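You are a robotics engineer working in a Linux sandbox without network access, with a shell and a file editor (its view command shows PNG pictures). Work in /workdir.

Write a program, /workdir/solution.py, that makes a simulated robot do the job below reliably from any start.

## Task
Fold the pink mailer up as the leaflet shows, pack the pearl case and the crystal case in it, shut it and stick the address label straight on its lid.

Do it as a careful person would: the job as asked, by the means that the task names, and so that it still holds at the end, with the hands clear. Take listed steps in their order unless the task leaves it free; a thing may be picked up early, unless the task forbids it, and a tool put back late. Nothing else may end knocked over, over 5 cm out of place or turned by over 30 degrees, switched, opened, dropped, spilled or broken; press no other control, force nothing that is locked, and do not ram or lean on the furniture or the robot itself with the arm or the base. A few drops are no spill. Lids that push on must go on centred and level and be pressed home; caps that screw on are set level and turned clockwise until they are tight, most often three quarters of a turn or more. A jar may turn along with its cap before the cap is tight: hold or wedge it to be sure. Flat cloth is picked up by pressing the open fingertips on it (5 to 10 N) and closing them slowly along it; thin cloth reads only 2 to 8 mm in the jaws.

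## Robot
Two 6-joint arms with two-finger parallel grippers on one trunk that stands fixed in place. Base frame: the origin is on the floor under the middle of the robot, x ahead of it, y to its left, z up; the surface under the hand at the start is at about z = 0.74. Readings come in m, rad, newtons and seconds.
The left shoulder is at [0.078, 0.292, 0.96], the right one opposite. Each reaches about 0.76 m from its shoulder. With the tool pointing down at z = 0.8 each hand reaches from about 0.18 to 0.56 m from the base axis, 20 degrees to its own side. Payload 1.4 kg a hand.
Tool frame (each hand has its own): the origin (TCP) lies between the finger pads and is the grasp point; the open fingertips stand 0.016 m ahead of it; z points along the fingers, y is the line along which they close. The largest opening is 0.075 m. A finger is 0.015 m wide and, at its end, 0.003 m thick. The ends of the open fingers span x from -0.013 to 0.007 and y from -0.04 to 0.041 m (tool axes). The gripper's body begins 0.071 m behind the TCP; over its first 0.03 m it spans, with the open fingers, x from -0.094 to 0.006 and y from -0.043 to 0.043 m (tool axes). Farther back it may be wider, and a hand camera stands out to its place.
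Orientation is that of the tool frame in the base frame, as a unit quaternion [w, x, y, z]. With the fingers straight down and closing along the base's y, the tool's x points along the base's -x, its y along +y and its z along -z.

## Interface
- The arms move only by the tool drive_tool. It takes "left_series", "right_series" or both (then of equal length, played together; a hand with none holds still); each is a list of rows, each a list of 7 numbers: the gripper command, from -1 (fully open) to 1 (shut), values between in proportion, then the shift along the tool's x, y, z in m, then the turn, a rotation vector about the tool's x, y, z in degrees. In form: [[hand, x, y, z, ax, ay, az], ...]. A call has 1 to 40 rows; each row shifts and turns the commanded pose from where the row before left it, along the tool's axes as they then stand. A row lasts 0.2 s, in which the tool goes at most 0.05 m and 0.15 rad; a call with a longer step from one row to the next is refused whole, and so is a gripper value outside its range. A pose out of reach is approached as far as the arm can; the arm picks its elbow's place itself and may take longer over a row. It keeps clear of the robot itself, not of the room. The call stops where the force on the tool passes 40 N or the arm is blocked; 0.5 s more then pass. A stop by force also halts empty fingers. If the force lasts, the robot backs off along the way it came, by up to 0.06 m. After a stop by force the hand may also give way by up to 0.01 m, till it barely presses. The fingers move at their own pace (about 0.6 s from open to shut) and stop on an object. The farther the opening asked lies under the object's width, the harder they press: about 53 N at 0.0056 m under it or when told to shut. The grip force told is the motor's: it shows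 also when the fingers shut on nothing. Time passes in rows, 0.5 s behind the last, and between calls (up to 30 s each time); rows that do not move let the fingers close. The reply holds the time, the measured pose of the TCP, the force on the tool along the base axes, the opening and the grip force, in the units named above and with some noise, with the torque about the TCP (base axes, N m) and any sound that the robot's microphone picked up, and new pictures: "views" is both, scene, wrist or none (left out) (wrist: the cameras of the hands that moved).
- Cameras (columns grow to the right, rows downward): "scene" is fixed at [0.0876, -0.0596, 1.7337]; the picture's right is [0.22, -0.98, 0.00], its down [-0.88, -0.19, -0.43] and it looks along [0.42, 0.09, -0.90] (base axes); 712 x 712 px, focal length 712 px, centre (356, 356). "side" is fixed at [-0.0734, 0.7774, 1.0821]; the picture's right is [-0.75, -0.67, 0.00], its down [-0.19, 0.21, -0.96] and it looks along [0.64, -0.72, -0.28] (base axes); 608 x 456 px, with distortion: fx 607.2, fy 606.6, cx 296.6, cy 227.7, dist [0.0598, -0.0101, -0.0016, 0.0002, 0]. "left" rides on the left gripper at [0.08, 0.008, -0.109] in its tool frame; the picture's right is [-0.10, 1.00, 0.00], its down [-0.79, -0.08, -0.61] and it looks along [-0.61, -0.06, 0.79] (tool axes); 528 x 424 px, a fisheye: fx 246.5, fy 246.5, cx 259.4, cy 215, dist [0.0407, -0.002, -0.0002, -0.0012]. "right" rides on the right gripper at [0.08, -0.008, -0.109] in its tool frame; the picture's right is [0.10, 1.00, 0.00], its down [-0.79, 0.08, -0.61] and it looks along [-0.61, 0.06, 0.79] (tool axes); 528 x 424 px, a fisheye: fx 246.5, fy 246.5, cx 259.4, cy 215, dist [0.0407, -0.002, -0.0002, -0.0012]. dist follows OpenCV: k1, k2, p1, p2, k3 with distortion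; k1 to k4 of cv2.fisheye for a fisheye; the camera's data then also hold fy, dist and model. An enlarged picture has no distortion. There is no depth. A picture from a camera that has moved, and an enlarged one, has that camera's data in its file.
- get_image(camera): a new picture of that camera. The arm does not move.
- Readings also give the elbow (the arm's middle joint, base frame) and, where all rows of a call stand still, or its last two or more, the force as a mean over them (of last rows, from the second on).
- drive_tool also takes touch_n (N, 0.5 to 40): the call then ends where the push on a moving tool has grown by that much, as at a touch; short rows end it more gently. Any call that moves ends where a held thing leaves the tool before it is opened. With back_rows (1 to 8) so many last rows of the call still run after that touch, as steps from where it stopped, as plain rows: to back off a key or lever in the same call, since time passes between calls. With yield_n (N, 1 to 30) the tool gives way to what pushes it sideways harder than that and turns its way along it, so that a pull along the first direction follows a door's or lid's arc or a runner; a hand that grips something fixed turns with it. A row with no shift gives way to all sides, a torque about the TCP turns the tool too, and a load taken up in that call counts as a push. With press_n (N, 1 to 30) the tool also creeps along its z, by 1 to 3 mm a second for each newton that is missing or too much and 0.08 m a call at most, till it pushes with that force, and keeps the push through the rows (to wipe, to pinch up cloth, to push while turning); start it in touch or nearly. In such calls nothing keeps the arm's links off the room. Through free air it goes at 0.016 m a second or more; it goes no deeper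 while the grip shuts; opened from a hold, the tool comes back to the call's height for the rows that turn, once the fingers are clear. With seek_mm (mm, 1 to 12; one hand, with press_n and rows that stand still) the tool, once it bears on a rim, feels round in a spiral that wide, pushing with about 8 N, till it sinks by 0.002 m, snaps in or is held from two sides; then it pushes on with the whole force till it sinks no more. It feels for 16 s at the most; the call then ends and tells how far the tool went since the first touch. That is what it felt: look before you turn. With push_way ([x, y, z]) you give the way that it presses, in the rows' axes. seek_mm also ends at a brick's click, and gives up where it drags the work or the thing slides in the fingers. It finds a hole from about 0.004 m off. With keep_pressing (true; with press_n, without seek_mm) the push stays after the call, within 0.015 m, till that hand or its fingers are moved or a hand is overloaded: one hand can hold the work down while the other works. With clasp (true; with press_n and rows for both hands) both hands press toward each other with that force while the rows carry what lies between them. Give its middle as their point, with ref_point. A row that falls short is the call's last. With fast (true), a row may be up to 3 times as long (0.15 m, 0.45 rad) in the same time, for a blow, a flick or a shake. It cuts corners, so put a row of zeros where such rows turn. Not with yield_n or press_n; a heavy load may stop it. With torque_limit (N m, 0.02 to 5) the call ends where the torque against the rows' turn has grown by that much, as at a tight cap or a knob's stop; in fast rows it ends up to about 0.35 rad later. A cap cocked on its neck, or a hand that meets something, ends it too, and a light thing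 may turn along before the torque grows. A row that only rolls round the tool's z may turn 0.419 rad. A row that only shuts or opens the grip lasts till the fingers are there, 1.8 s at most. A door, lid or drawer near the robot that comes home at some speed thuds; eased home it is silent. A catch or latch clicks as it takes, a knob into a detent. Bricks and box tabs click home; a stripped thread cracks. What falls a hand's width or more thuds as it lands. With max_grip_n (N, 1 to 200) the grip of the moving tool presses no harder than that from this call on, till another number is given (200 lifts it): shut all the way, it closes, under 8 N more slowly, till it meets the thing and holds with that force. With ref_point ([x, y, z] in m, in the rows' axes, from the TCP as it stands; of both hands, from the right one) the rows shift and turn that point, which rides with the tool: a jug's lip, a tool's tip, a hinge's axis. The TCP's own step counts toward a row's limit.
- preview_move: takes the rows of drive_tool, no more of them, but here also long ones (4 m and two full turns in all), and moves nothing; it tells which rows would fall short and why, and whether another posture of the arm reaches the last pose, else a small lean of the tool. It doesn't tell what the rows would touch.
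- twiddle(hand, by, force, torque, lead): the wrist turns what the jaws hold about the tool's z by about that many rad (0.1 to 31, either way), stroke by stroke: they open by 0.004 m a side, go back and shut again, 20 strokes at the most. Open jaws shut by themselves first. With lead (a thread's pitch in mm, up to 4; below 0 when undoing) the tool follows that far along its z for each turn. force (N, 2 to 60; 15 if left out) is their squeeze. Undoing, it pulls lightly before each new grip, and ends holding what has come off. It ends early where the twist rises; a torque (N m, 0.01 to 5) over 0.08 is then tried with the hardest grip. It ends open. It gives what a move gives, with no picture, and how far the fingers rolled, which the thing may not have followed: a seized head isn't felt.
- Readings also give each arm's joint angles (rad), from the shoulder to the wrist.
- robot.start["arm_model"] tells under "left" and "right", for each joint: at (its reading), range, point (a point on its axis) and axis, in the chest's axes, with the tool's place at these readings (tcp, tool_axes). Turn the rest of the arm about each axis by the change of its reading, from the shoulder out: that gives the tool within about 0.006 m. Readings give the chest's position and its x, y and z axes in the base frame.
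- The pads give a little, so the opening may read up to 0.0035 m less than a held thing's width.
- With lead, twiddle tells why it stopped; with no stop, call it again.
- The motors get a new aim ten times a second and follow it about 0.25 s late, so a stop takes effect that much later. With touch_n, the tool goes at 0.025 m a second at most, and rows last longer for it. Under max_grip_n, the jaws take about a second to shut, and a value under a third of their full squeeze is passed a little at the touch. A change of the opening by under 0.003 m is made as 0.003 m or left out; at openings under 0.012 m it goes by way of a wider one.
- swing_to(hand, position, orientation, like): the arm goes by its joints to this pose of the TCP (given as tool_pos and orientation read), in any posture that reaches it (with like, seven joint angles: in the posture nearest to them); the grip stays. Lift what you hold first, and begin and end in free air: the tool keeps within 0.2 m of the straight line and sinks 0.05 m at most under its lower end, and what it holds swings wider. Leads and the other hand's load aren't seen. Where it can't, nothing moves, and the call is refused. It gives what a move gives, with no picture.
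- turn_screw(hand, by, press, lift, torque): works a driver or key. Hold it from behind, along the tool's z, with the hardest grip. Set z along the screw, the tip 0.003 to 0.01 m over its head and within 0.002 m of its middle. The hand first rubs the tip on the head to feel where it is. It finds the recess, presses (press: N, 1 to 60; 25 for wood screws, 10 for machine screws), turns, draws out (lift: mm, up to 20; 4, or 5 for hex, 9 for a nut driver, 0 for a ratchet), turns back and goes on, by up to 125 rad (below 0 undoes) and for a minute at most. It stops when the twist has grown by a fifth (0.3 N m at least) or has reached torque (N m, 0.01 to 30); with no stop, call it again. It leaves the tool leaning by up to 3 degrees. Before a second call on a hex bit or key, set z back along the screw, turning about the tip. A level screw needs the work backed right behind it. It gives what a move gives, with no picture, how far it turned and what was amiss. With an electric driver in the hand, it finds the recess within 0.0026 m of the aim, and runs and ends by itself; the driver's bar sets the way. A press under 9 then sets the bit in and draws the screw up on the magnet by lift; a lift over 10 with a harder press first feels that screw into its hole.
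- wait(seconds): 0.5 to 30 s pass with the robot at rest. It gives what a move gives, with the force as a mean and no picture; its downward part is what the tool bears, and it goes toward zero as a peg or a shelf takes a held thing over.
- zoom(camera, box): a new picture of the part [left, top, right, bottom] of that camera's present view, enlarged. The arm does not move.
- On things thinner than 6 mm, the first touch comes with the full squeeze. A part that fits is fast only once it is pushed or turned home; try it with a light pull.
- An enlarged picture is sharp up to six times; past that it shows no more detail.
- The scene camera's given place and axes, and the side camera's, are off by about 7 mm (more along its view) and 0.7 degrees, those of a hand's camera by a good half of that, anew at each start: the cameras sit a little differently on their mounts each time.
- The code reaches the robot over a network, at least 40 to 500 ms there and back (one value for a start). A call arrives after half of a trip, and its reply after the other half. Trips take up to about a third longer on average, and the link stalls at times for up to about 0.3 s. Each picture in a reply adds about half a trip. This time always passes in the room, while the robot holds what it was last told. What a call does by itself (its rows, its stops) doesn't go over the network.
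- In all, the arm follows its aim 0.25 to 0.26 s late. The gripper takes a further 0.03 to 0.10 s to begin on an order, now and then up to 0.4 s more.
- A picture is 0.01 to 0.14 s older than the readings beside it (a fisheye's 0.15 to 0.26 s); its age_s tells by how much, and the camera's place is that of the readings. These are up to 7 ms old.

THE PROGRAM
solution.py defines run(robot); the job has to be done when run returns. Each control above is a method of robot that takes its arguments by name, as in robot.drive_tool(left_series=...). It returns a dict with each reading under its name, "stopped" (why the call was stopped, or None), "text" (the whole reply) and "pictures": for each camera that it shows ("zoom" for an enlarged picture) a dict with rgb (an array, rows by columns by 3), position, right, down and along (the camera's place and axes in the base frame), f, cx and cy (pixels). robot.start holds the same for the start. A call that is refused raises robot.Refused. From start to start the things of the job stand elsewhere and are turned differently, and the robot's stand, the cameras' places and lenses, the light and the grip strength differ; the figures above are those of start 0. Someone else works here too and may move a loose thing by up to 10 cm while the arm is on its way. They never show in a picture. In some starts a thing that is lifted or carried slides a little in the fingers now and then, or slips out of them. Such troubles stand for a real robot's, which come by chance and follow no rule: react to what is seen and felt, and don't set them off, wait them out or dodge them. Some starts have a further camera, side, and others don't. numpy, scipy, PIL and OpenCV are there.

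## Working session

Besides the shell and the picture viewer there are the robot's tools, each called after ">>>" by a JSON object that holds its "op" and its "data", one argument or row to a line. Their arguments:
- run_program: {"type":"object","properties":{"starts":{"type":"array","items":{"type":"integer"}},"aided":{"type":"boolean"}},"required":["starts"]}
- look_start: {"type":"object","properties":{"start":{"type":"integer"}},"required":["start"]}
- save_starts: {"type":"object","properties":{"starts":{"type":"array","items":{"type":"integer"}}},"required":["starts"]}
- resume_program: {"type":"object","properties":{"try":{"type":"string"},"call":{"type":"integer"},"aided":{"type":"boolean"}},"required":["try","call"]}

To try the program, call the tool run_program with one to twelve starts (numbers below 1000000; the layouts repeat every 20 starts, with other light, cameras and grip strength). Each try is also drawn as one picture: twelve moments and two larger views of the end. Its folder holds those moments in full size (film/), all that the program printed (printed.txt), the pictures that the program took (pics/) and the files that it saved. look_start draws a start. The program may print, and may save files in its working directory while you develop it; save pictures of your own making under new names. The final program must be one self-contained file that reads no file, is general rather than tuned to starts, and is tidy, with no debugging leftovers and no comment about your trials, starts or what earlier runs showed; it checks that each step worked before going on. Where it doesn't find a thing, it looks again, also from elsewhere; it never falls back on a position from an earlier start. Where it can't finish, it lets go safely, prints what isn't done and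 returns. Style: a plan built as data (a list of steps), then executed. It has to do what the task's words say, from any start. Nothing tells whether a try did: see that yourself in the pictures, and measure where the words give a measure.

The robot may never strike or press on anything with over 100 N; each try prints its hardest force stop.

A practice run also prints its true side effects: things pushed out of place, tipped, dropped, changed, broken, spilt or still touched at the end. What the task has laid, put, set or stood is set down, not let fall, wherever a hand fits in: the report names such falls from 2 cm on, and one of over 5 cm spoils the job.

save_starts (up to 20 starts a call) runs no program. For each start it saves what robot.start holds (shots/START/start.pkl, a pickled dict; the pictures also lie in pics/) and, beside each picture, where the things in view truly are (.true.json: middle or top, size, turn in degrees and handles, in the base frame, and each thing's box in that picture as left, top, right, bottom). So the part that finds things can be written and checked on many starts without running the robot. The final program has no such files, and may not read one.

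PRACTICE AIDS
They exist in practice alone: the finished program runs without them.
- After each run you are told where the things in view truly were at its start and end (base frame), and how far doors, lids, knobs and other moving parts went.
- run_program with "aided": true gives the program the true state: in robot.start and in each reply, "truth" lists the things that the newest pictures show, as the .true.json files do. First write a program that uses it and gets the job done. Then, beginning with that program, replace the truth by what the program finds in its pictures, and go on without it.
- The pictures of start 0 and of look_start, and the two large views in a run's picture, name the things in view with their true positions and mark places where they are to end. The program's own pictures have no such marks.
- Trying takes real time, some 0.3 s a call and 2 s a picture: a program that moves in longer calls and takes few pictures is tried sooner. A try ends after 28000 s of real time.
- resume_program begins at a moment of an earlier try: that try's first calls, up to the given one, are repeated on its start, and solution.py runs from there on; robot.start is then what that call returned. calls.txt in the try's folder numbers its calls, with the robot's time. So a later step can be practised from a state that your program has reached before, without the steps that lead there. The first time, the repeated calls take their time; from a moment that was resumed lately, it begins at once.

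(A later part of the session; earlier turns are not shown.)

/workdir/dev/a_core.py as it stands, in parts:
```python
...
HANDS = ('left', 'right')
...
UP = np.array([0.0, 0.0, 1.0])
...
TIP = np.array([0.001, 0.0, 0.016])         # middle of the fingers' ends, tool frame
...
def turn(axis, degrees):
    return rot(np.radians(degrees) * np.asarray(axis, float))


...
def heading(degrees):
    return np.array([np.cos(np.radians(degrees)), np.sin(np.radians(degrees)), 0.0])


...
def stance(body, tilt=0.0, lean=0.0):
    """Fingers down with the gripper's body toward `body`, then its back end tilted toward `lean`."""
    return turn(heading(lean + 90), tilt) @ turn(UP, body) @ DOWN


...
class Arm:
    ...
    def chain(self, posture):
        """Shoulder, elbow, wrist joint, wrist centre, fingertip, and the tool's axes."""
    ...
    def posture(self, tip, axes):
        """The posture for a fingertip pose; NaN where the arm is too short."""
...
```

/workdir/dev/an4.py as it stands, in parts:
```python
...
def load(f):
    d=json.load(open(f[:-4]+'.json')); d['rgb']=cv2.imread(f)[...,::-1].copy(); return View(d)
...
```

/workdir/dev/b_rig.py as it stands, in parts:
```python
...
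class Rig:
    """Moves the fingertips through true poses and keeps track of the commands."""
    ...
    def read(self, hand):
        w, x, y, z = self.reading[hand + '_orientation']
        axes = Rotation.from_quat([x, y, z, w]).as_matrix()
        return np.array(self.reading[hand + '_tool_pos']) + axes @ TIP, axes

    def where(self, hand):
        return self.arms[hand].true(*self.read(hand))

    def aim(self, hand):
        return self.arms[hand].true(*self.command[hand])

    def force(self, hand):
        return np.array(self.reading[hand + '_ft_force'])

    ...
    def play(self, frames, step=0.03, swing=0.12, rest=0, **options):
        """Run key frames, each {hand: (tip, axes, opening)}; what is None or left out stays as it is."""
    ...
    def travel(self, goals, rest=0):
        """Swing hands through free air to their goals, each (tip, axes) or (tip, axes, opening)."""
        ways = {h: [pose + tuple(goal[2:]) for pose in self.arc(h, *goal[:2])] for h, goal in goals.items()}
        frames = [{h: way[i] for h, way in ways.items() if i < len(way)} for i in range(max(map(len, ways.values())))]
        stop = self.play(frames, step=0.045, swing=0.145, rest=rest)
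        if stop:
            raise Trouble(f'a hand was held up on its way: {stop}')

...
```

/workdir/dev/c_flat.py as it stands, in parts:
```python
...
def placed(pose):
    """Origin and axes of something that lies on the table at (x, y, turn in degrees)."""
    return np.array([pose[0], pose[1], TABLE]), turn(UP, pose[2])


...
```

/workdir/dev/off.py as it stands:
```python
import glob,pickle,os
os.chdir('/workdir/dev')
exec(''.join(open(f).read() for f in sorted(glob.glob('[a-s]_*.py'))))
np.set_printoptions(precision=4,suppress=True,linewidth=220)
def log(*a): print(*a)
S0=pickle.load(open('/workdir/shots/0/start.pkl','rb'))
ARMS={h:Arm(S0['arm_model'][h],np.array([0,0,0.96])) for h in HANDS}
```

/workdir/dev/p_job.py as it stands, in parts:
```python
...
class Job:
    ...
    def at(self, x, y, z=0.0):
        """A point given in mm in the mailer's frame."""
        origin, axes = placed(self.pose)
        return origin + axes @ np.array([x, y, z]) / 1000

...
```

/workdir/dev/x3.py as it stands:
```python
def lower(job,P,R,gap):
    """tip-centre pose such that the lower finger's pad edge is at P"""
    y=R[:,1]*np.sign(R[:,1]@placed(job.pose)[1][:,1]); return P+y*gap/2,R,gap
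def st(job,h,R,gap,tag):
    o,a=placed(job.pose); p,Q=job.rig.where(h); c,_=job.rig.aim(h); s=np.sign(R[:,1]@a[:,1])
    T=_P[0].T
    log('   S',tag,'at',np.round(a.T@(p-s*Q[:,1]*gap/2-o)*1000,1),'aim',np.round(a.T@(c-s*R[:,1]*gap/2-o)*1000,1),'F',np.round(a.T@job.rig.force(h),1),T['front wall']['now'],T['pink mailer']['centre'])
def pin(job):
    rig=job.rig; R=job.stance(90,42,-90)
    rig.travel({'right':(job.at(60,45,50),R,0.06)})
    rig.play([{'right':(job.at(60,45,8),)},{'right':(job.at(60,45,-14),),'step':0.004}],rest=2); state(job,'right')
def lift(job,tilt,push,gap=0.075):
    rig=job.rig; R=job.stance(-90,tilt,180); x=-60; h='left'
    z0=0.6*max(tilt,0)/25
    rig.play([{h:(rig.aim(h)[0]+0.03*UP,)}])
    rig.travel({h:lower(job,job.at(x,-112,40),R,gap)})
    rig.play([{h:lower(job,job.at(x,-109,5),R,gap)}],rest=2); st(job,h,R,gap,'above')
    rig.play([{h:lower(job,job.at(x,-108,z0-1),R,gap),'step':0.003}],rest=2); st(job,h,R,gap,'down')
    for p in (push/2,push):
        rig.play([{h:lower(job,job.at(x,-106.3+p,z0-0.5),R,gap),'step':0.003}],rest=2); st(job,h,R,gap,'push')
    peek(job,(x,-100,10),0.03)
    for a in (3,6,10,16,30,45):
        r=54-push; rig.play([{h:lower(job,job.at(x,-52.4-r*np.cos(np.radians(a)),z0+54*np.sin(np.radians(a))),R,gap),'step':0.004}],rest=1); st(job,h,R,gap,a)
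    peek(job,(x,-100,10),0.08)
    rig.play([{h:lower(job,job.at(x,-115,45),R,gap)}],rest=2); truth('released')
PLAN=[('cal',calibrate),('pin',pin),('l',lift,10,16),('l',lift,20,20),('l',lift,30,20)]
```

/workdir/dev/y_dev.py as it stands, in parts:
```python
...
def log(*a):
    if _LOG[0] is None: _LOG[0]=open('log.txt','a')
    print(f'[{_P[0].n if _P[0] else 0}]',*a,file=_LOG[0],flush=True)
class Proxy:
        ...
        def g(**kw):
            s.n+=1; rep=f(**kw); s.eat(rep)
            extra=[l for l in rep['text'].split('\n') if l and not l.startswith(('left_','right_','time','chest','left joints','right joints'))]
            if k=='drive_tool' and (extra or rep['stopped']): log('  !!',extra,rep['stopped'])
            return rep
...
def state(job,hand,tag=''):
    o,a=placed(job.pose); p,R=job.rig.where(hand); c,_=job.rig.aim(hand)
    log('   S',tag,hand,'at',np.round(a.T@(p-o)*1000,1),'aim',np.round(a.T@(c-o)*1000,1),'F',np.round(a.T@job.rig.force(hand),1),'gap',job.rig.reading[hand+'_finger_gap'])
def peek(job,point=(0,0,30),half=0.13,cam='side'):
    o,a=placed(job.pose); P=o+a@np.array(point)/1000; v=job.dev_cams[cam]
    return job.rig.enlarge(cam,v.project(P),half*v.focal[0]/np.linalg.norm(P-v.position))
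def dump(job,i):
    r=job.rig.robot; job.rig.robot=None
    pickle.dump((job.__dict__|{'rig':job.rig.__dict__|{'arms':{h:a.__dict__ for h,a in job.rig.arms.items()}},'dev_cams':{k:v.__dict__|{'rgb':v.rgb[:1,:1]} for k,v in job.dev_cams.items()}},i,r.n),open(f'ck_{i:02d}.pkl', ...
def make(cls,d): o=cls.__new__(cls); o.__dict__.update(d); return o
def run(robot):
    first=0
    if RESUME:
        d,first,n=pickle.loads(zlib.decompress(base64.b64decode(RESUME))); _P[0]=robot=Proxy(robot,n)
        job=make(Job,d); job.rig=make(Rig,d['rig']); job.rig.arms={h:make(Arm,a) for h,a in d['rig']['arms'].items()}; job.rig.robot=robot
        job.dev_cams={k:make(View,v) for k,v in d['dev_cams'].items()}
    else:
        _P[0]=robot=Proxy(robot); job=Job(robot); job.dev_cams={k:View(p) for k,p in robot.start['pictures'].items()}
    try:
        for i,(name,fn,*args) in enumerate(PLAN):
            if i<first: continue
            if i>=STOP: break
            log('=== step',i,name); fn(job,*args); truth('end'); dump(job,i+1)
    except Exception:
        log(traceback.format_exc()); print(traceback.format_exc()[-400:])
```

>>> {"op": "resume_program", "data": {
  "try": "012_start15",
  "call": 49,
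  "aided": true
}}

```text
start 15: the program ran to its end; ended at 148 s after 47 calls; force stops 0; side effects: parcel is still touched; parcel back is still touched; picture: runs/016_start15/film.png
truly, at the start (base frame, m): pink mailer middle [0.354, 0.019, 0.741], turned -81.0 degrees; pearl case middle [0.572, 0.284, 0.748], turned 77.0 degrees; pink mailer inside top [0.358, 0.019, 0.742], turned -81.0 degrees; crystal case middle [0.456, 0.288, 0.748], turned 117.0 degrees; address label middle [0.562, -0.215, 0.815], turned -54.0 degrees; pink mailer right front ear middle [0.294, -0.104, 0.741], turned to -0.0 degrees (shut 90.0, open 0.0); pink mailer right outer wall middle [0.372, -0.1, 0.741], turned to -0.0 degrees (shut 90.0, open 0.0); pink mailer right wall top middle [0.377, -0.129, 0.741], turned to 0.0 degrees (shut 90.0, open 0.0); pink mailer right inner wall middle [0.382, -0.158, 0.741], turned to 0.0 degrees (shut 90.0, open 0.0); pink mailer front wall middle [0.276, 0.006, 0.741], turned to 0.0 degrees (shut 90.0, open 0.0); pink mailer right back ear middle [0.448, -0.08, 0.741], turned to 0.0 degrees (shut 90.0, open 0.0); pink mailer back wall middle [0.433, 0.031, 0.741], turned to -0.0 degrees (shut 90.0, open 0.0); pink mailer left inner wall middle [0.327, 0.196, 0.741], turned to 0.0 degrees (shut 90.0, open 0.0); pink mailer left wall top middle [0.331, 0.166, 0.741], turned to 0.0 degrees (shut 90.0, open 0.0); pink mailer left outer wall middle [0.336, 0.137, 0.741], turned to -0.0 degrees (shut 90.0, open 0.0); pink mailer right lid wing middle [0.527, -0.058, 0.741], turned to 0.0 degrees (shut 90.0, open 0.0)
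truly, at the end (base frame, m): pink mailer middle [0.359, 0.026, 0.741], turned -83.0 degrees; pearl case middle [0.572, 0.284, 0.748], turned 77.0 degrees; pink mailer inside top [0.363, 0.027, 0.742], turned -83.0 degrees; crystal case middle [0.456, 0.288, 0.748], turned 117.0 degrees; address label middle [0.562, -0.215, 0.815], turned -54.0 degrees; pink mailer right back ear middle [0.45, -0.076, 0.741], turned to 0.1 degrees (shut 90.0, open 0.0); pink mailer back wall middle [0.438, 0.036, 0.741], turned to 0.0 degrees (shut 90.0, open 0.0); pink mailer right outer wall middle [0.373, -0.093, 0.741], turned to 0.0 degrees (shut 90.0, open 0.0); pink mailer front wall middle [0.28, 0.016, 0.742], turned to 0.6 degrees (shut 90.0, open 0.0); pink mailer right wall top middle [0.377, -0.122, 0.741], turned to -0.0 degrees (shut 90.0, open 0.0); pink mailer left front ear middle [0.268, 0.128, 0.742], turned to -0.0 degrees (shut 90.0, open 0.0); pink mailer right lid wing middle [0.529, -0.056, 0.741], turned to 0.1 degrees (shut 90.0, open 0.0); pink mailer lid middle [0.516, 0.045, 0.741], turned to 0.0 degrees (shut 90.0, open 0.0); pink mailer right inner wall middle [0.381, -0.152, 0.741], turned to -0.0 degrees (shut 90.0, open 0.0); pink mailer right front ear middle [0.295, -0.094, 0.742], turned to 0.0 degrees (shut 90.0, open 0.0); pink mailer left outer wall middle [0.345, 0.145, 0.741], turned to 0.2 degrees (shut 90.0, open 0.0)
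truly, parts that move: pink mailer right front ear turns from 90 (shut) to 0 (open) degrees: -0 at the start, -0 to -0 on the way, 0 at the end; pink mailer right outer wall turns from 90 (shut) to 0 (open) degrees: -0 at the start, -0 to -0 on the way, 0 at the end; pink mailer right wall top turns from 90 (shut) to 0 (open) degrees: 0 at the start, 0 to 0 on the way, -0 at the end; pink mailer right inner wall turns from 90 (shut) to 0 (open) degrees: 0 at the start, 0 to 0 on the way, -0 at the end; pink mailer front wall turns from 90 (shut) to 0 (open) degrees: 0 at the start, 0 to 1.9 on the way, 0.6 at the end; pink mailer right back ear turns from 90 (shut) to 0 (open) degrees: 0 at the start, 0 to 0.1 on the way, 0.1 at the end; pink mailer back wall turns from 90 (shut) to 0 (open) degrees: -0 at the start, -0 to -0 on the way, 0 at the end; pink mailer left inner wall turns from 90 (shut) to 0 (open) degrees: 0 at the start, 0 to 0 on the way, 0 at the end
```

```bash
cd /workdir/dev && ./lg; ./mont - 3 500 zoom
```

```text
/workdir/runs/016_start15
[49] === step 1 pin
[51]    S  right at [44.9 47.2  2.5] aim [ 60.  45. -14.] F [ 0.9 -0.5 13.2] gap 0.0598
[51]    T end ([0.356, 0.025, 0.741], -81.0, 0) 
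[51] === step 2 l
[54]    S above at [ -59. -110.    5.] aim [ -60. -109.    5.] F [-0.4  0.3  0.3] 0.2 [0.356, 0.025, 0.741]
[55]    S down at [ -59.8 -109.6   -0.3] aim [ -60.  -108.    -0.8] F [ 0.5 -0.6  2.2] 0.2 [0.356, 0.025, 0.741]
[56]    S push at [ -60.  -101.8    0.1] aim [-60.  -98.3  -0.3] F [-0.3 -1.   1. ] 0.2 [0.356, 0.025, 0.741]
[57]    S push at [-60.8 -99.5  -0. ] aim [-60.  -90.3  -0.3] F [-0.5 -1.9  0.4] 0.0 [0.357, 0.025, 0.741]
[59]    S 3 at [-61.1 -99.5   1.8] aim [-60.  -90.3   3.1] F [ 0.2 -2.  -1.1] 1.8 [0.357, 0.025, 0.741]
[60]    S 6 at [-59.6 -92.7   5.7] aim [-60.  -90.2   5.9] F [ 2.2  0.1 -0.3] 1.2 [0.357, 0.025, 0.741]
[61]    S 10 at [-58.8 -92.5   7.9] aim [-60.  -89.8   9.6] F [-0.1 -0.2  0. ] 1.2 [0.357, 0.025, 0.741]
[62]    S 16 at [-59.1 -91.2  13.7] aim [-60.  -88.9  15.1] F [ 0.6 -0.3  0. ] 1.2 [0.357, 0.025, 0.741]
[63]    S 30 at [-60.7 -87.2  26. ] aim [-60.  -85.3  27.2] F [-1.1 -0.  -1.2] 1.2 [0.357, 0.025, 0.741]
[64]    S 45 at [-63.7 -83.6  38.3] aim [-60.  -79.3  38.4] F [-0.6 -0.4 -1.2] 1.2 [0.357, 0.025, 0.741]
[66]    T released ([0.357, 0.025, 0.741], -82.0, 0) fw=1
[66]    T end ([0.357, 0.025, 0.741], -82.0, 0) fw=1
[66] === step 3 l
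[69]    S above at [ -58.8 -110.6    6. ] aim [ -60. -109.    5.] F [0.8 0.6 0.5] 1.2 [0.357, 0.025, 0.741]
[70]    S down at [ -59.3 -109.6    0.7] aim [ -60.  -108.    -0.5] F [ 0.8 -0.8  0.7] 1.2 [0.357, 0.025, 0.741]
[71]    S push at [ -59.8 -100.1    0.2] aim [-60.  -96.3  -0. ] F [-1.3 -1.4  0.1] 0.8 [0.357, 0.025, 0.741]
[72]    S push at [-60.5 -99.   -0. ] aim [-60.  -86.3  -0. ] F [ 0.9 -5.3  4.5] 0.5 [0.357, 0.025, 0.741]
[74]    S 3 at [-60.5 -98.1   1.1] aim [-60.  -86.4   3.3] F [-1.3 -3.1 -0.6] 0.7 [0.358, 0.026, 0.741]
[75]    S 6 at [-60.9 -97.7   3.2] aim [-60.  -86.2   6.1] F [-0.6 -3.  -0.4] 1.9 [0.358, 0.026, 0.741]
[76]    S 10 at [-60.  -89.6   9.4] aim [-60.  -85.9   9.9] F [ 1.8 -0.8 -0.2] 1.0 [0.358, 0.026, 0.741]
[77]    S 16 at [-59.1 -88.1  15. ] aim [-60.  -85.1  15.4] F [ 0.6  0.4 -0.3] 1.0 [0.358, 0.026, 0.741]
[78]    S 30 at [-59.4 -84.6  26.6] aim [-60.  -81.8  27.5] F [-0.3 -0.9 -0.8] 1.0 [0.358, 0.026, 0.741]
[79]    S 45 at [-59.6 -78.6  37.4] aim [-60.  -76.4  38.7] F [0.5 0.  0.1] 1.0 [0.358, 0.026, 0.741]
[81]    T released ([0.358, 0.026, 0.741], -82.0, 0) fw=1
[81]    T end ([0.358, 0.026, 0.741], -82.0, 0) fw=1
[81] === step 4 l
[84]    S above at [ -57.9 -109.8    4.5] aim [ -60. -109.    5.] F [-0.5 -0.1 -1. ] 1.0 [0.358, 0.026, 0.741]
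[85]    S down at [ -58.6 -109.1    0.7] aim [ -60.  -108.    -0.3] F [ 0.5 -2.7  5. ] 1.0 [0.358, 0.026, 0.741]
[86]    S push at [ -59.4 -107.6    0.2] aim [-60.  -96.3   0.2] F [ 1.3 -8.4 12.6] 1.0 [0.358, 0.026, 0.741]
[87]    S push at [ -59.9 -106.8   -0.4] aim [-60.  -86.3   0.2] F [  1.6 -12.5  20.3] 1.0 [0.358, 0.026, 0.741]
[89]    S 3 at [-60.6 -97.1   0.7] aim [-60.  -86.4   3.5] F [ 0.8 -3.3  3.4] 0.5 [0.359, 0.026, 0.741]
[90]    S 6 at [-60.1 -96.3   2.8] aim [-60.  -86.2   6.4] F [ 1.8 -2.9 -0.3] 1.0 [0.359, 0.026, 0.741]
[91]    S 10 at [-59.8 -88.6   8.4] aim [-60.  -85.9  10.1] F [ 0.5 -0.5  0.2] 0.6 [0.359, 0.026, 0.741]
[92]    S 16 at [-58.7 -86.7  14.6] aim [-60.  -85.1  15.6] F [ 0.4 -0.1  0. ] 0.6 [0.359, 0.026, 0.741]
[93]    S 30 at [-59.8 -83.9  26.6] aim [-60.  -81.8  27.7] F [ 0.7 -0.2 -0.4] 0.6 [0.359, 0.026, 0.741]
[94]    S 45 at [-59.  -78.   37.7] aim [-60.  -76.4  38.9] F [ 1.  -1.  -0.7] 0.6 [0.359, 0.026, 0.741]
[96]    T released ([0.359, 0.026, 0.741], -83.0, 0) fw=1
[96]    T end ([0.359, 0.026, 0.741], -83.0, 0) fw=1
/workdir/runs/016_start15 6
```

```bash
cd /workdir/dev && python3 - <<'E'
s=open('y_dev.py').read()
s=s.replace("def run(robot):","""REC=[]
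_play=Rig.play
def _rec(s,*a,**k):
    r=_play(s,*a,**k)
    for h in HANDS: REC.append((h,s.arms[h].posture(*s.command[h]),s.arms[h].posture(*s.read(h)),s.force(h),s.reading[h+'_wrist_torque']))
    return r
Rig.play=_rec
def run(robot):""")
s=s.replace("print(traceback.format_exc()[-400:])\n","print(traceback.format_exc()[-100:])\n    pickle.dump(REC,open('rec.pkl','wb'))\n")
open('y_dev.py','w').write(s)
s=open('x3.py').read()
s=s[:s.index('def pin')]+'''def pin(job):
    rig=job.rig; R=job.stance(90,30,-90)
    rig.travel({'right':(job.at(70,45,50),R,0.06)})
    rig.play([{'right':(job.at(70,45,8),)}],rest=2)
    for k in (5,10,15,20):
        rig.play([{'right':(job.at(70,45,4)+k/1000*job.stance(90,20,-90)[:,2],),'step':0.004}],rest=2); state(job,'right')
def lift(job,tilt,push,rise,gap=0.075):
    rig=job.rig; R=job.stance(-90,tilt,180); x=-60; h='left'
    z0=0.6*max(tilt,0)/25
    rig.play([{h:(rig.aim(h)[0]+0.03*UP,)}])
    rig.travel({h:lower(job,job.at(x,-112,40),R,gap)})
    rig.play([{h:lower(job,job.at(x,-109,5),R,gap)}],rest=2)
    rig.play([{h:lower(job,job.at(x,-108,z0-0.5),R,gap),'step':0.003}],rest=2); st(job,h,R,gap,'down')
    for p in (push/3,2*push/3,push):
        rig.play([{h:lower(job,job.at(x,-106.3+p,z0-0.3),R,gap),'step':0.003}],rest=2); st(job,h,R,gap,'push')
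    peek(job,(x,-100,10),0.03)
    rig.play([{h:lower(job,job.at(x,-106.3+push,z0+rise),R,gap)}],rest=1); st(job,h,R,gap,'rise')
    peek(job,(x,-100,10),0.03)
    rig.play([{h:lower(job,job.at(x,-115,rise+5),R,gap)}],rest=2); st(job,h,R,gap,'released')
    rig.robot.wait(seconds=5); st(job,h,R,gap,'5 s')
    rig.play([{h:lower(job,job.at(x,-115,40),R,gap)},{h:lower(job,job.at(x,-100,40),R,gap)},{h:lower(job,job.at(x,-100,-1),R,gap),'step':0.01}],rest=2); st(job,h,R,gap,'flattened')
PLAN=[('cal',calibrate),('pin',pin),('l',lift,10,18,10),('l',lift,10,27,10),('l',lift,3,24,10),('l',lift,18,24,10)]
'''
open('x3.py','w').write(s)
E
./bld -r 012 1 x3.py
```

```text
resume: try 012_start15 call 49
built 41054
```

>>> {"op": "resume_program", "data": {
  "try": "012_start15",
  "call": 49,
  "aided": true
}}

```text
start 15: the program ran to its end; ended at 185 s after 58 calls; force stops 0; side effects: parcel is still touched; parcel back is still touched; picture: runs/017_start15/film.png
truly, at the start (base frame, m): pink mailer middle [0.354, 0.019, 0.741], turned -81.0 degrees; pearl case middle [0.572, 0.284, 0.748], turned 77.0 degrees; pink mailer inside top [0.358, 0.019, 0.742], turned -81.0 degrees; crystal case middle [0.456, 0.288, 0.748], turned 117.0 degrees; address label middle [0.562, -0.215, 0.815], turned -54.0 degrees; pink mailer right front ear middle [0.294, -0.104, 0.741], turned to -0.0 degrees (shut 90.0, open 0.0); pink mailer right outer wall middle [0.372, -0.1, 0.741], turned to -0.0 degrees (shut 90.0, open 0.0); pink mailer right wall top middle [0.377, -0.129, 0.741], turned to 0.0 degrees (shut 90.0, open 0.0); pink mailer right inner wall middle [0.382, -0.158, 0.741], turned to 0.0 degrees (shut 90.0, open 0.0); pink mailer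 front wall middle [0.276, 0.006, 0.741], turned to 0.0 degrees (shut 90.0, open 0.0); pink mailer right back ear middle [0.448, -0.08, 0.741], turned to 0.0 degrees (shut 90.0, open 0.0); pink mailer back wall middle [0.433, 0.031, 0.741], turned to -0.0 degrees (shut 90.0, open 0.0); pink mailer left inner wall middle [0.327, 0.196, 0.741], turned to 0.0 degrees (shut 90.0, open 0.0); pink mailer left wall top middle [0.331, 0.166, 0.741], turned to 0.0 degrees (shut 90.0, open 0.0); pink mailer left outer wall middle [0.336, 0.137, 0.741], turned to -0.0 degrees (shut 90.0, open 0.0); pink mailer right lid wing middle [0.527, -0.058, 0.741], turned to 0.0 degrees (shut 90.0, open 0.0)
truly, at the end (base frame, m): pink mailer middle [0.36, 0.029, 0.741], turned -84.0 degrees; pearl case middle [0.572, 0.284, 0.748], turned 77.0 degrees; pink mailer inside top [0.364, 0.029, 0.742], turned -84.0 degrees; crystal case middle [0.456, 0.288, 0.748], turned 117.0 degrees; address label middle [0.562, -0.215, 0.815], turned -54.0 degrees; pink mailer right back ear middle [0.449, -0.074, 0.741], turned to 0.2 degrees (shut 90.0, open 0.0); pink mailer front wall middle [0.281, 0.021, 0.741], turned to 0.5 degrees (shut 90.0, open 0.0); pink mailer right outer wall middle [0.373, -0.09, 0.741], turned to 0.0 degrees (shut 90.0, open 0.0); pink mailer left front ear middle [0.271, 0.132, 0.741], turned to -0.0 degrees (shut 90.0, open 0.0); pink mailer right wall top middle [0.376, -0.12, 0.741], turned to -0.0 degrees (shut 90.0, open 0.0); pink mailer back wall middle [0.439, 0.037, 0.741], turned to 0.0 degrees (shut 90.0, open 0.0); pink mailer left outer wall middle [0.348, 0.148, 0.741], turned to 0.2 degrees (shut 90.0, open 0.0); pink mailer right inner wall middle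 [0.379, -0.149, 0.741], turned to -0.0 degrees (shut 90.0, open 0.0); pink mailer right lid wing middle [0.529, -0.056, 0.741], turned to 0.2 degrees (shut 90.0, open 0.0); pink mailer right front ear middle [0.294, -0.09, 0.741], turned to 0.0 degrees (shut 90.0, open 0.0); pink mailer left wall top middle [0.345, 0.178, 0.741], turned to -0.0 degrees (shut 90.0, open 0.0)
truly, parts that move: pink mailer right front ear turns from 90 (shut) to 0 (open) degrees: -0 at the start, -0 to -0 on the way, 0 at the end; pink mailer right outer wall turns from 90 (shut) to 0 (open) degrees: -0 at the start, -0 to -0 on the way, 0 at the end; pink mailer right wall top turns from 90 (shut) to 0 (open) degrees: 0 at the start, 0 to 0 on the way, -0 at the end; pink mailer right inner wall turns from 90 (shut) to 0 (open) degrees: 0 at the start, 0 to 0 on the way, -0 at the end; pink mailer front wall turns from 90 (shut) to 0 (open) degrees: 0 at the start, 0 to 1.2 on the way, 0.5 at the end; pink mailer right back ear turns from 90 (shut) to 0 (open) degrees: 0 at the start, 0 to 0.2 on the way, 0.2 at the end; pink mailer back wall turns from 90 (shut) to 0 (open) degrees: -0 at the start, -0 to -0 on the way, 0 at the end; pink mailer left inner wall turns from 90 (shut) to 0 (open) degrees: 0 at the start, 0 to 0 on the way, 0 at the end
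```

```bash
cd /workdir/dev && ./lg; ./mont - 4 400 zoom
```

```text
/workdir/runs/017_start15
[49] === step 1 pin
[52]    S  right at [69.3 43.9  3.1] aim [68.3 45.  -0.7] F [ 2.4 -1.3  7.8] gap 0.0598
[53]    S  right at [69.  43.6  2. ] aim [66.6 45.  -5.4] F [ 5.1 -1.6 16.7] gap 0.0598
[54]    S  right at [68.7 42.8  1. ] aim [ 64.9  45.  -10.1] F [ 7.1 -2.6 25. ] gap 0.0598
[55]    S  right at [68.5 41.2 -2.5] aim [ 63.2  45.  -14.8] F [ 9.2 -3.2 30.1] gap 0.0598
[55]    T end ([0.354, 0.019, 0.741], -81.0, 0) 
[55] === step 2 l
[59]    S down at [ -58.8 -109.8   -0.2] aim [ -60.  -108.    -0.3] F [ 1.3 -0.8  2.4] 0.0 [0.355, 0.02, 0.741]
[60]    S push at [ -59.2 -103.4   -0.1] aim [ -60.  -100.3   -0.1] F [ 0.4 -0.9 -0.1] 0.0 [0.355, 0.02, 0.741]
[61]    S push at [ -60.3 -101.5    0.1] aim [-60.  -94.3  -0.1] F [-0.4 -2.4 -0.1] 0.1 [0.355, 0.021, 0.741]
[62]    S push at [-63.  -98.9   0.1] aim [-60.  -88.3  -0.1] F [-0.9 -3.9  0.5] 0.2 [0.357, 0.022, 0.741]
[64]    S rise at [-60.7 -92.3   9.3] aim [-60.  -88.3  10.2] F [ 0.6 -0.9 -0.2] 0.9 [0.357, 0.022, 0.741]
[66]    S released at [ -58.7 -116.4   15.1] aim [ -60. -115.   15.] F [1.2 0.7 0.1] 0.9 [0.357, 0.022, 0.741]
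[67]    S 5 s at [ -58.7 -116.4   15.1] aim [ -60. -115.   15.] F [1.2 0.7 0.1] 0.9 [0.357, 0.023, 0.741]
[68]    S flattened at [ -59.7 -100.3   -0.4] aim [ -60. -100.   -1.] F [ 0.  -0.4  2.3] 0.8 [0.357, 0.023, 0.741]
[68]    T end ([0.357, 0.023, 0.741], -83.0, 0) fw=1
[68] === step 3 l
[72]    S down at [ -59.2 -110.2    0.8] aim [ -60.  -108.    -0.3] F [0.3 0.5 0.4] 0.8 [0.357, 0.023, 0.741]
[73]    S push at [-59.7 -99.7   0.2] aim [-60.  -97.3  -0.1] F [-0.8 -1.1 -0.1] 0.8 [0.357, 0.023, 0.741]
[74]    S push at [-60.4 -98.3  -0.2] aim [-60.  -88.3  -0.1] F [-0.4 -4.1 -0.6] 0.3 [0.357, 0.024, 0.741]
[75]    S push at [-64.  -94.4  -0.3] aim [-60.  -79.3  -0.1] F [-0.9 -5.   0.3] 0.3 [0.359, 0.026, 0.741]
[77]    S rise at [-64.  -86.9   9.9] aim [-60.  -79.3  10.2] F [-0.7 -1.3 -2.7] 0.2 [0.36, 0.026, 0.741]
[79]    S released at [ -59.4 -115.5   15.1] aim [ -60. -115.   15.] F [0.5 0.7 0.3] 0.2 [0.36, 0.026, 0.741]
[80]    S 5 s at [ -59.4 -115.5   15.1] aim [ -60. -115.   15.] F [0.5 0.7 0.3] 0.2 [0.36, 0.026, 0.741]
[81]    S flattened at [ -59.4 -100.2    0.1] aim [ -60. -100.   -1.] F [-0.1  1.   0.4] 0.2 [0.36, 0.026, 0.741]
[81]    T end ([0.36, 0.026, 0.741], -84.0, 0) 
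[81] === step 4 l
[85]    S down at [ -59.  -108.     0.2] aim [ -60.  -108.    -0.4] F [-1.2 -0.1  0.3] 0.2 [0.36, 0.027, 0.741]
[86]    S push at [-58.2 -97.8  -0.4] aim [-60.  -98.3  -0.2] F [-0.7 -0.6  0.5] 0.2 [0.36, 0.027, 0.741]
[87]    S push at [-59.  -95.2   0.2] aim [-60.  -90.3  -0.2] F [ 0.1 -1.6  0.7] 0.3 [0.36, 0.027, 0.741]
[88]    S push at [-59.8 -93.8   1. ] aim [-60.  -82.3  -0.2] F [-0.4 -4.1  0.6] 1.2 [0.36, 0.027, 0.741]
[90]    S rise at [-60.6 -84.8  10.2] aim [-60.  -82.3  10.1] F [ 0.3 -0.7 -0.2] 0.8 [0.36, 0.028, 0.741]
[92]    S released at [ -59.  -113.8   14.7] aim [ -60. -115.   15.] F [ 1.4 -0.5 -0.6] 0.8 [0.36, 0.028, 0.741]
[93]    S 5 s at [ -59.  -113.8   14.7] aim [ -60. -115.   15.] F [ 1.4 -0.5 -0.6] 0.8 [0.36, 0.028, 0.741]
[94]    S flattened at [ -58.3 -100.2    0. ] aim [ -60. -100.   -1.] F [-0.8 -1.3  1.1] 0.8 [0.36, 0.028, 0.741]
[94]    T end ([0.36, 0.028, 0.741], -84.0, 0) fw=1
[94] === step 5 l
[98]    S down at [ -59.9 -107.5    0. ] aim [ -60.  -108.    -0.1] F [-1.  -0.7  3.3] 0.8 [0.36, 0.028, 0.741]
[99]    S push at [ -58.8 -100.4    0.1] aim [-60.  -98.3   0.1] F [-0.9 -0.3  0.8] 0.8 [0.36, 0.028, 0.741]
[100]    S push at [-59.2 -94.5  -0. ] aim [-60.  -90.3   0.1] F [-0.9 -2.3  1.4] 0.7 [0.36, 0.028, 0.741]
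[101]    S push at [-59.9 -93.7  -0.2] aim [-60.  -82.3   0.1] F [-0.3 -5.7  5.2] 0.5 [0.36, 0.028, 0.741]
[103]    S rise at [-60.9 -85.7   8.1] aim [-60.  -82.3  10.4] F [ 0.3 -0.2 -0.3] 0.5 [0.36, 0.029, 0.741]
[105]    S released at [ -58.7 -114.8   14.8] aim [ -60. -115.   15.] F [-0.3 -0.2 -0.5] 0.5 [0.36, 0.029, 0.741]
[106]    S 5 s at [ -58.7 -114.8   14.8] aim [ -60. -115.   15.] F [-0.3 -0.2 -0.5] 0.5 [0.36, 0.029, 0.741]
[107]    S flattened at [-59.4 -98.2   0.1] aim [ -60. -100.   -1.] F [-1.3 -1.3  4. ] 0.5 [0.36, 0.029, 0.741]
[107]    T end ([0.36, 0.029, 0.741], -84.0, 0) 
/workdir/runs/017_start15 8
```

View /workdir/view/m.png

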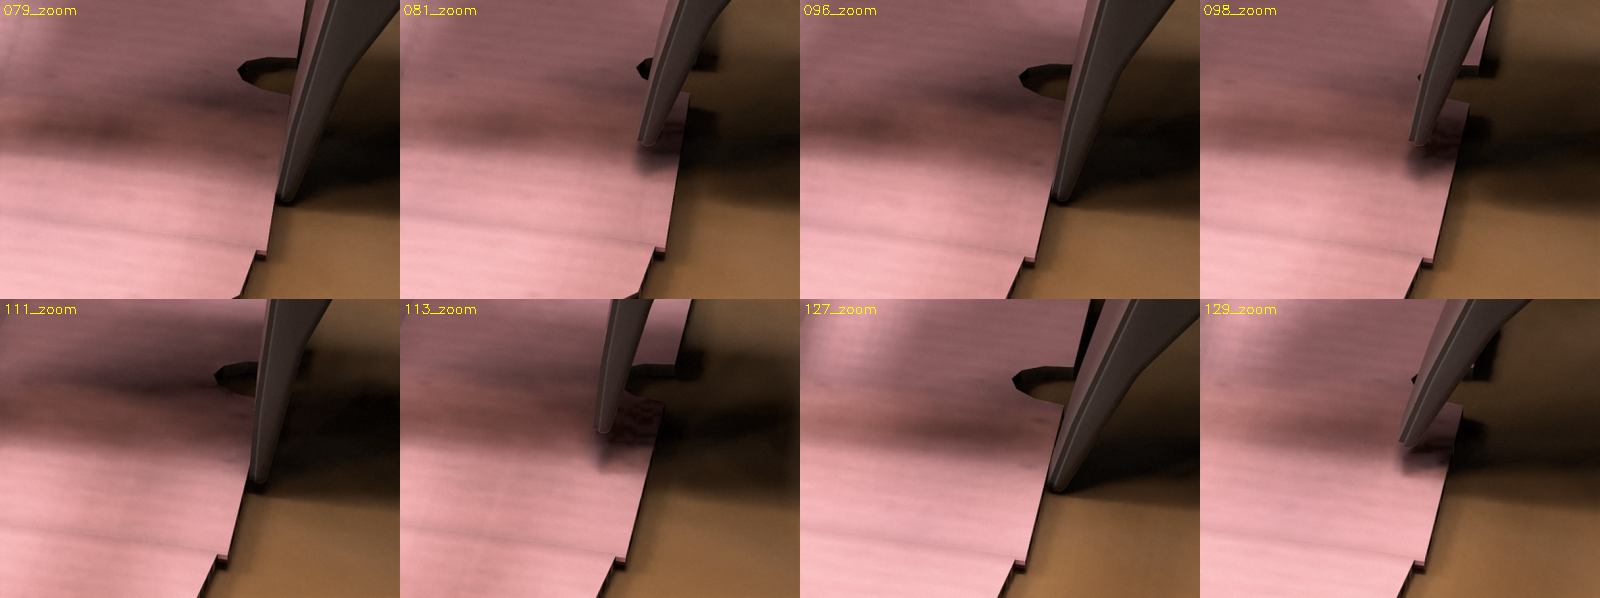

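```bash
cd /workdir/dev && cat > an9.py <<'E'
exec(open('/workdir/dev/off.py').read())
import sys
R=[r for f in sys.argv[1:] for r in pickle.load(open(glob.glob(f'/workdir/runs/{f}*/rec.pkl')[0],'rb'))]
def jac(A,g):
    pts,tool=A.chain(g); out=heading(np.degrees(g[0])); across=np.cross(UP,out); along=np.cos(g[3])*out+np.sin(g[3])*UP
    J=[(A.foot,UP),(pts[0],-across),(pts[1],-across),(pts[2],-across),(pts[3],np.cross(along,across)),(pts[3],tool[:,2])]
    tcp=pts[4]-tool@TIP
    return np.array([np.r_[np.cross(a,tcp-p),a] for p,a in J])
X=[];Y=[]
for h,c,m,F,T in R:
    d=m-c; d=np.r_[d[0],d[1],d[2]-d[1],d[3]-d[2],d[4],d[5]]
    X.append(d); Y.append(jac(ARMS[h],m)@np.r_[F,T])
X=np.array(X);Y=np.array(Y)
for j in range(6):
    k=np.polyfit(X[:,j],Y[:,j],1); print(j,k,'res Nm',(Y[:,j]-np.polyval(k,X[:,j])).std().round(3),'range',X[:,j].min().round(4),X[:,j].max().round(4))
    free=np.array([np.linalg.norm(r[3])<1.5 for r in R]); print('    free: dq',np.percentile(X[free,j],[5,25,50,75,95]).round(4),'tau',np.percentile(Y[free,j],[5,50,95]).round(3))
E
python3 an9.py 017
```

```text
0 [292.5228   0.2225] res Nm 0.592 range -0.0102 0.0031
    free: dq [-0.0063 -0.0037 -0.0028 -0.001   0.0014] tau [-0.341 -0.024  0.244]
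1 [312.4151   0.1752] res Nm 0.862 range -0.0094 0.0341
    free: dq [-0.0068 -0.002   0.0008  0.0039  0.0054] tau [-0.217 -0.067  0.262]
2 [89.4249  1.7769] res Nm 2.152 range -0.0152 0.0133
    free: dq [-0.0079 -0.0064  0.0006  0.0034  0.0057] tau [-0.44  -0.04   0.423]
3 [18.357  -0.0747] res Nm 0.182 range -0.0579 0.0081
    free: dq [-0.0079 -0.0049 -0.001   0.0051  0.0079] tau [-0.268  0.022  0.24 ]
4 [16.7815  0.0317] res Nm 0.106 range -0.0477 0.0254
    free: dq [-0.0076 -0.0036 -0.001   0.0015  0.0022] tau [-0.203 -0.026  0.131]
5 [9.7324 0.0277] res Nm 0.057 range -0.0206 0.0298
    free: dq [-0.0075 -0.0056 -0.0047 -0.0008  0.0041] tau [-0.05  -0.002  0.053]
```

```bash
cd /workdir/dev && cat >> an9.py <<'E'
for hand in HANDS:
  rr=[(r,x,y) for r,x,y in zip(R,X,Y) if r[0]==hand]; prev=None
  for r,x,y in rr[:40 if hand=='left' else 7]:
    q=np.r_[r[1][0],r[1][1],r[1][2]-r[1][1],r[1][3]-r[1][2],r[1][4:]]
    if prev is not None and np.abs(q-prev).max()>1e-6: print(hand[0],'move',np.round((q-prev)*1000).astype(int),'err',np.round(x*1000,1),'tau',y.round(2))
    prev=q
E
python3 an9.py 017 | tail -42
```

```text
    free: dq [-0.0076 -0.0036 -0.001   0.0015  0.0022] tau [-0.203 -0.026  0.131]
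5 [9.7324 0.0277] res Nm 0.057 range -0.0206 0.0298
    free: dq [-0.0075 -0.0056 -0.0047 -0.0008  0.0041] tau [-0.05  -0.002  0.053]
l move [  -1   -1  120 -119    0   -1] err [ -1.2   7.  -15.2   8.1   2.   -5.2] tau [ 0.02 -0.14 -0.14 -0.02  0.02 -0.01]
l move [-1405  -302  -438   789   123    23] err [-3.4 -1.1  5.6 -5.7 -3.8 -1.6] tau [ 0.2  -0.01  0.09  0.05  0.1   0.01]
l move [  7 -95 -29 124   0   7] err [-4.3  2.1  3.2 -6.  -3.6 -4.1] tau [ 0.28 -0.16 -0.38 -0.23  0.16  0.  ]
l move [  3 -16  -2  18   0   3] err [-5.2 -1.3  2.7 -2.7 -1.6 -5. ] tau [-0.43  0.81  0.65  0.08 -0.21 -0.02]
l move [20 -8 15 -4 -1 21] err [-6.7  1.  -2.  -1.  -3.4 -9.5] tau [-0.29 -0.03 -0.03 -0.   -0.2  -0.04]
l move [16 -7 12 -3 -1 16] err [ -5.1  -1.5   2.2 -17.2 -23.1 -10.6] tau [-0.57 -0.32 -0.61 -0.34 -0.34 -0.09]
l move [15 -7 13 -3 -1 15] err [ -3.6  -2.2   0.4 -29.6 -34.1 -12.9] tau [-0.86 -0.39 -1.05 -0.66 -0.5  -0.16]
l move [  0  28   7 -35   0   0] err [ -4.3  -6.2   4.1 -12.3  -8.   -8. ] tau [-0.33 -0.06 -0.01  0.01 -0.21 -0.05]
l move [-70  44 -50  -5   4 -70] err [-3.6 -3.2  5.7 -4.6 -4.3  0.8] tau [-0.03  0.31  0.62  0.36  0.06  0.05]
l move [ 39 -61  17  50  -2  40] err [-1.2 -0.2  3.5 -5.3  0.1 -1. ] tau [-0.08  0.59  0.23 -0.15 -0.05 -0.03]
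l move [   1   80   25 -105    0    1] err [-4.2 -2.5  0.  -2.5 -0.3 -1.3] tau [ 0.21 -0.19 -0.44 -0.26  0.07 -0.  ]
l move [-31  42 -10 -36   2 -32] err [-4.3 -4.1  1.4  2.9 -1.2 -1.1] tau [-0.19 -0.19  0.07  0.17 -0.1  -0.01]
l move [  7 -95 -29 124   0   7] err [-6.7  4.3  1.6 -6.9 -3.5 -6.5] tau [-0.35 -0.08 -0.16 -0.1  -0.21 -0.02]
l move [  3 -16  -2  18   0   3] err [-5.9  2.9  0.7 -5.1 -1.6 -5.8] tau [0.06 0.22 0.27 0.12 0.04 0.04]
l move [ 28 -11  21  -6  -2  28] err [-3.9  0.5  0.5 -4.9 -4.  -6.8] tau [-0.14 -0.26 -0.5  -0.27 -0.07 -0.06]
l move [ 23 -11  19  -5  -1  23] err [ -4.1  -4.2   4.6 -25.1 -36.7 -13.1] tau [-1.03 -0.66 -1.08 -0.56 -0.65 -0.14]
l move [ 23 -11  20  -6  -2  23] err [ -4.9  -4.2   0.1 -40.8 -47.7 -20.6] tau [-1.17 -0.57 -1.32 -0.8  -0.69 -0.19]
l move [  0  28   7 -35   0   0] err [ -2.   -4.7   1.7 -28.  -21.   -5.3] tau [-0.25 -1.21 -1.1  -0.38 -0.21 -0.  ]
l move [-92  56 -70   0   6 -93] err [-1.2 -1.   2.3 -1.8 -2.   0.6] tau [0.09 0.21 0.35 0.16 0.08 0.06]
l move [ 39 -61  17  50  -2  40] err [-1.2  1.9  3.2 -5.4  0.6 -3.8] tau [0.29 0.17 0.19 0.06 0.17 0.06]
l move [   1   80   25 -105    0    1] err [-0.2 -0.7 -1.7 -0.3 -0.   0. ] tau [-0.02 -0.21  0.05  0.18 -0.07 -0.  ]
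l move [  28   -4   53 -103 -111   23] err [-0.  -1.3  0.8  0.3 -0.6 -2.5] tau [ 0.07 -0.03 -0.47 -0.38  0.03 -0.06]
l move [  7 -92 -26 118   0   7] err [ 1.2  1.5  3.8 -3.1 -0.2 -4.1] tau [0.12 0.08 0.13 0.06 0.07 0.02]
l move [  2 -16  -1  17   0   2] err [-1.1 -0.4  4.5 -4.1  1.4 -6.4] tau [ 0.15 -0.15 -0.44 -0.29  0.11  0.03]
l move [ 24 -12  24 -10   0  24] err [-0.4 -2.3  4.6  1.1  0.1 -5.7] tau [-0.03 -0.02 -0.29 -0.22 -0.03 -0.03]
l move [ 19 -11  20  -8   0  19] err [ -0.8  -2.5   3.8 -11.1 -22.3  -9. ] tau [-0.42  0.04 -0.24 -0.23 -0.25 -0.09]
l move [ 19 -11  21  -9   0  19] err [ -5.5  -0.7   0.2 -23.9 -40.3 -16.3] tau [-1.04 -0.31 -0.94 -0.62 -0.53 -0.13]
l move [  0  27   7 -33   0   0] err [-0.1 -1.9  1.9 -9.1 -7.7 -5.5] tau [-0.21 -0.11 -0.1  -0.04 -0.14 -0.05]
l move [-80  58 -77  15   1 -80] err [ 3.1 -9.4 13.3 -8.7 -3.8  6.2] tau [-0.36  0.01  0.32  0.26 -0.24 -0.04]
l move [ 37 -62  24  40   0  37] err [-1.6  0.5  5.3 -3.8 -2.3 -1.3] tau [-0.2   0.03 -0.43 -0.39 -0.13 -0.06]
l move [   1   77   24 -100    0    1] err [-1.7 -8.2  6.6 -1.  -3.  -1.4] tau [ 0.13 -0.23 -0.1   0.08  0.03 -0.01]
l move [-161  125 -142  106  248 -145] err [ 2.5 -3.9 -0.1  4.8  1.9  6.8] tau [-0.25 -0.09 -0.14 -0.05 -0.17 -0.05]
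l move [  7 -99 -30 130  -1   8] err [ 1.6  3.5 -2.7  2.5  0.8  3.1] tau [-0.18  0.07  0.14  0.06 -0.09 -0.02]
l move [  3 -16  -2  18   0   3] err [ 0.2  1.5 -2.1  4.   0.8  4.6] tau [ 0.01  0.7  -0.01 -0.35  0.02 -0.01]
r move [  1 -90 -40 130   0   1] err [-1.1  5.2 -8.   6.  -1.9  0.3] tau [-0.15  0.05 -0.2  -0.17 -0.06  0.02]
r move [  4 -22  -2  26  -1   5] err [ -1.8  11.9  -3.4 -10.1   0.7   1.6] tau [-0.63  2.5   0.71 -0.51  0.09  0.13]
r move [  4 -13   1  14  -1   4] err [ -5.4  21.   -2.6 -24.    3.   -1.3] tau [-1.41  5.71  2.06 -0.72  0.15  0.07]
r move [  4 -13   1  14  -1   4] err [ -8.   29.4   1.5 -44.5   3.5  -4.4] tau [-1.91  8.71  3.24 -0.92  0.23  0.08]
r move [  4 -13   1  14  -1   4] err [-10.2  32.9   1.8 -56.9   3.5  -2.9] tau [-2.63 10.62  3.94 -0.98  0.07  0.03]
```

```bash
cd /workdir/dev && cat > x4.py <<'E'
def st(job,h,tag):
    o,a=placed(job.pose); p,Q=job.rig.where(h); gap=job.rig.reading[h+'_finger_gap']; s=np.sign(Q[:,1]@a[:,1]); T=_P[0].T
    log('   S',tag,'rear',np.round(a.T@(p-s*Q[:,1]*gap/2-o)*1000,1),'front',np.round(a.T@(p+s*Q[:,1]*gap/2-o)*1000,1),'F',np.round(a.T@job.rig.force(h),1),'grip',job.rig.reading[h+'_grasp_force'],T['front wall']['now'],T['pink mailer']['centre'],T['pink mailer']['tilt'])
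def flip(job,grip,depth,angles):
    rig=job.rig; h='left'; x=-40; gap=0.064
    R=job.stance(-90,1.4,180); c=job.at(x,-78,0.8)
    rig.travel({h:(c+0.04*UP,R,gap)})
    rig.play([{h:(c+0.004*UP,)}],rest=2); st(job,h,'above')
    rig.play([{h:(c-depth*UP,),'step':0.004}],rest=2); st(job,h,'down')
    rig.play([{h:(None,None,0.05)}],rest=6,max_grip_n=grip); st(job,h,'shut')
    peek(job,(x,-80,10),0.05)
    P=job.at(x,-47,1.6); X=placed(job.pose)[1][:,0]
    for a in angles:
        Q=turn(X,-a); rig.play([{h:(P+Q@(c-P)-depth*UP,Q@R)}],swing=0.03,rest=1); st(job,h,a)
    peek(job,(x,-80,10),0.05)
    rig.play([{h:(None,None,0.07)}],rest=3); st(job,h,'open')
    rig.play([{h:(rig.aim(h)[0]+0.03*UP,)}],rest=2); st(job,h,'up')
    rig.robot.wait(seconds=5); st(job,h,'5 s')
    peek(job,(x,-80,10),0.08)
PLAN=[('cal',calibrate),('flip',flip,8,0.008,(2,4,7,10,15,20,28))]
E
./bld -r 012 1 x4.py
```

```text
resume: try 012_start15 call 49
built 40384
```

>>> {"op": "resume_program", "data": {
  "try": "012_start15",
  "call": 49,
  "aided": true
}}

```text
start 15: the program ran to its end; ended at 111 s after 17 calls; force stops 0; side effects: none; picture: runs/018_start15/film.png
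truly, at the start (base frame, m): pink mailer middle [0.354, 0.019, 0.741], turned -81.0 degrees; pearl case middle [0.572, 0.284, 0.748], turned 77.0 degrees; pink mailer inside top [0.358, 0.019, 0.742], turned -81.0 degrees; crystal case middle [0.456, 0.288, 0.748], turned 117.0 degrees; address label middle [0.562, -0.215, 0.815], turned -54.0 degrees; pink mailer right front ear middle [0.294, -0.104, 0.741], turned to -0.0 degrees (shut 90.0, open 0.0); pink mailer right outer wall middle [0.372, -0.1, 0.741], turned to -0.0 degrees (shut 90.0, open 0.0); pink mailer right wall top middle [0.377, -0.129, 0.741], turned to 0.0 degrees (shut 90.0, open 0.0); pink mailer right inner wall middle [0.382, -0.158, 0.741], turned to 0.0 degrees (shut 90.0, open 0.0); pink mailer front wall middle [0.276, 0.006, 0.741], turned to 0.0 degrees (shut 90.0, open 0.0); pink mailer right back ear middle [0.448, -0.08, 0.741], turned to 0.0 degrees (shut 90.0, open 0.0); pink mailer back wall middle [0.433, 0.031, 0.741], turned to -0.0 degrees (shut 90.0, open 0.0); pink mailer left inner wall middle [0.327, 0.196, 0.741], turned to 0.0 degrees (shut 90.0, open 0.0); pink mailer left wall top middle [0.331, 0.166, 0.741], turned to 0.0 degrees (shut 90.0, open 0.0); pink mailer left outer wall middle [0.336, 0.137, 0.741], turned to -0.0 degrees (shut 90.0, open 0.0); pink mailer right lid wing middle [0.527, -0.058, 0.741], turned to 0.0 degrees (shut 90.0, open 0.0)
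truly, at the end (base frame, m): pink mailer middle [0.352, 0.019, 0.741], turned -81.0 degrees; pearl case middle [0.572, 0.284, 0.748], turned 77.0 degrees; pink mailer inside top [0.356, 0.019, 0.743], turned -81.0 degrees; crystal case middle [0.456, 0.288, 0.748], turned 117.0 degrees; address label middle [0.562, -0.215, 0.815], turned -54.0 degrees; pink mailer front wall middle [0.274, 0.006, 0.741], turned to 0.1 degrees (shut 90.0, open 0.0); pink mailer left front ear middle [0.258, 0.117, 0.741], turned to 0.0 degrees (shut 90.0, open 0.0); pink mailer left outer wall middle [0.334, 0.137, 0.741], turned to 0.1 degrees (shut 90.0, open 0.0); pink mailer left wall top middle [0.329, 0.166, 0.741], turned to -0.0 degrees (shut 90.0, open 0.0); pink mailer right front ear middle [0.292, -0.104, 0.741], turned to 0.0 degrees (shut 90.0, open 0.0); pink mailer back wall middle [0.431, 0.031, 0.741], turned to -0.0 degrees (shut 90.0, open 0.0); pink mailer left inner wall middle [0.325, 0.196, 0.741], turned to -0.0 degrees (shut 90.0, open 0.0); pink mailer left back ear middle [0.412, 0.141, 0.741], turned to 0.0 degrees (shut 90.0, open 0.0); pink mailer right outer wall middle [0.371, -0.1, 0.741], turned to 0.0 degrees (shut 90.0, open 0.0); pink mailer right wall top middle [0.375, -0.129, 0.741], turned to 0.0 degrees (shut 90.0, open 0.0); pink mailer right back ear middle [0.447, -0.08, 0.741], turned to 0.0 degrees (shut 90.0, open 0.0)
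truly, parts that move: pink mailer right front ear turns from 90 (shut) to 0 (open) degrees: -0 at the start, -0 to -0 on the way, 0 at the end; pink mailer right outer wall turns from 90 (shut) to 0 (open) degrees: -0 at the start, -0 to -0 on the way, 0 at the end; pink mailer right wall top turns from 90 (shut) to 0 (open) degrees: 0 at the start, 0 to 0 on the way, 0 at the end; pink mailer right inner wall turns from 90 (shut) to 0 (open) degrees: 0 at the start, 0 to 0 on the way, 0 at the end; pink mailer front wall turns from 90 (shut) to 0 (open) degrees: 0 at the start, 0 to 10.6 on the way, 0.1 at the end; pink mailer right back ear turns from 90 (shut) to 0 (open) degrees: 0 at the start, 0 to 0 on the way, 0 at the end; pink mailer back wall turns from 90 (shut) to 0 (open) degrees: -0 at the start, -0 to -0 on the way, -0 at the end; pink mailer left inner wall turns from 90 (shut) to 0 (open) degrees: 0 at the start, 0 to 0 on the way, -0 at the end
```

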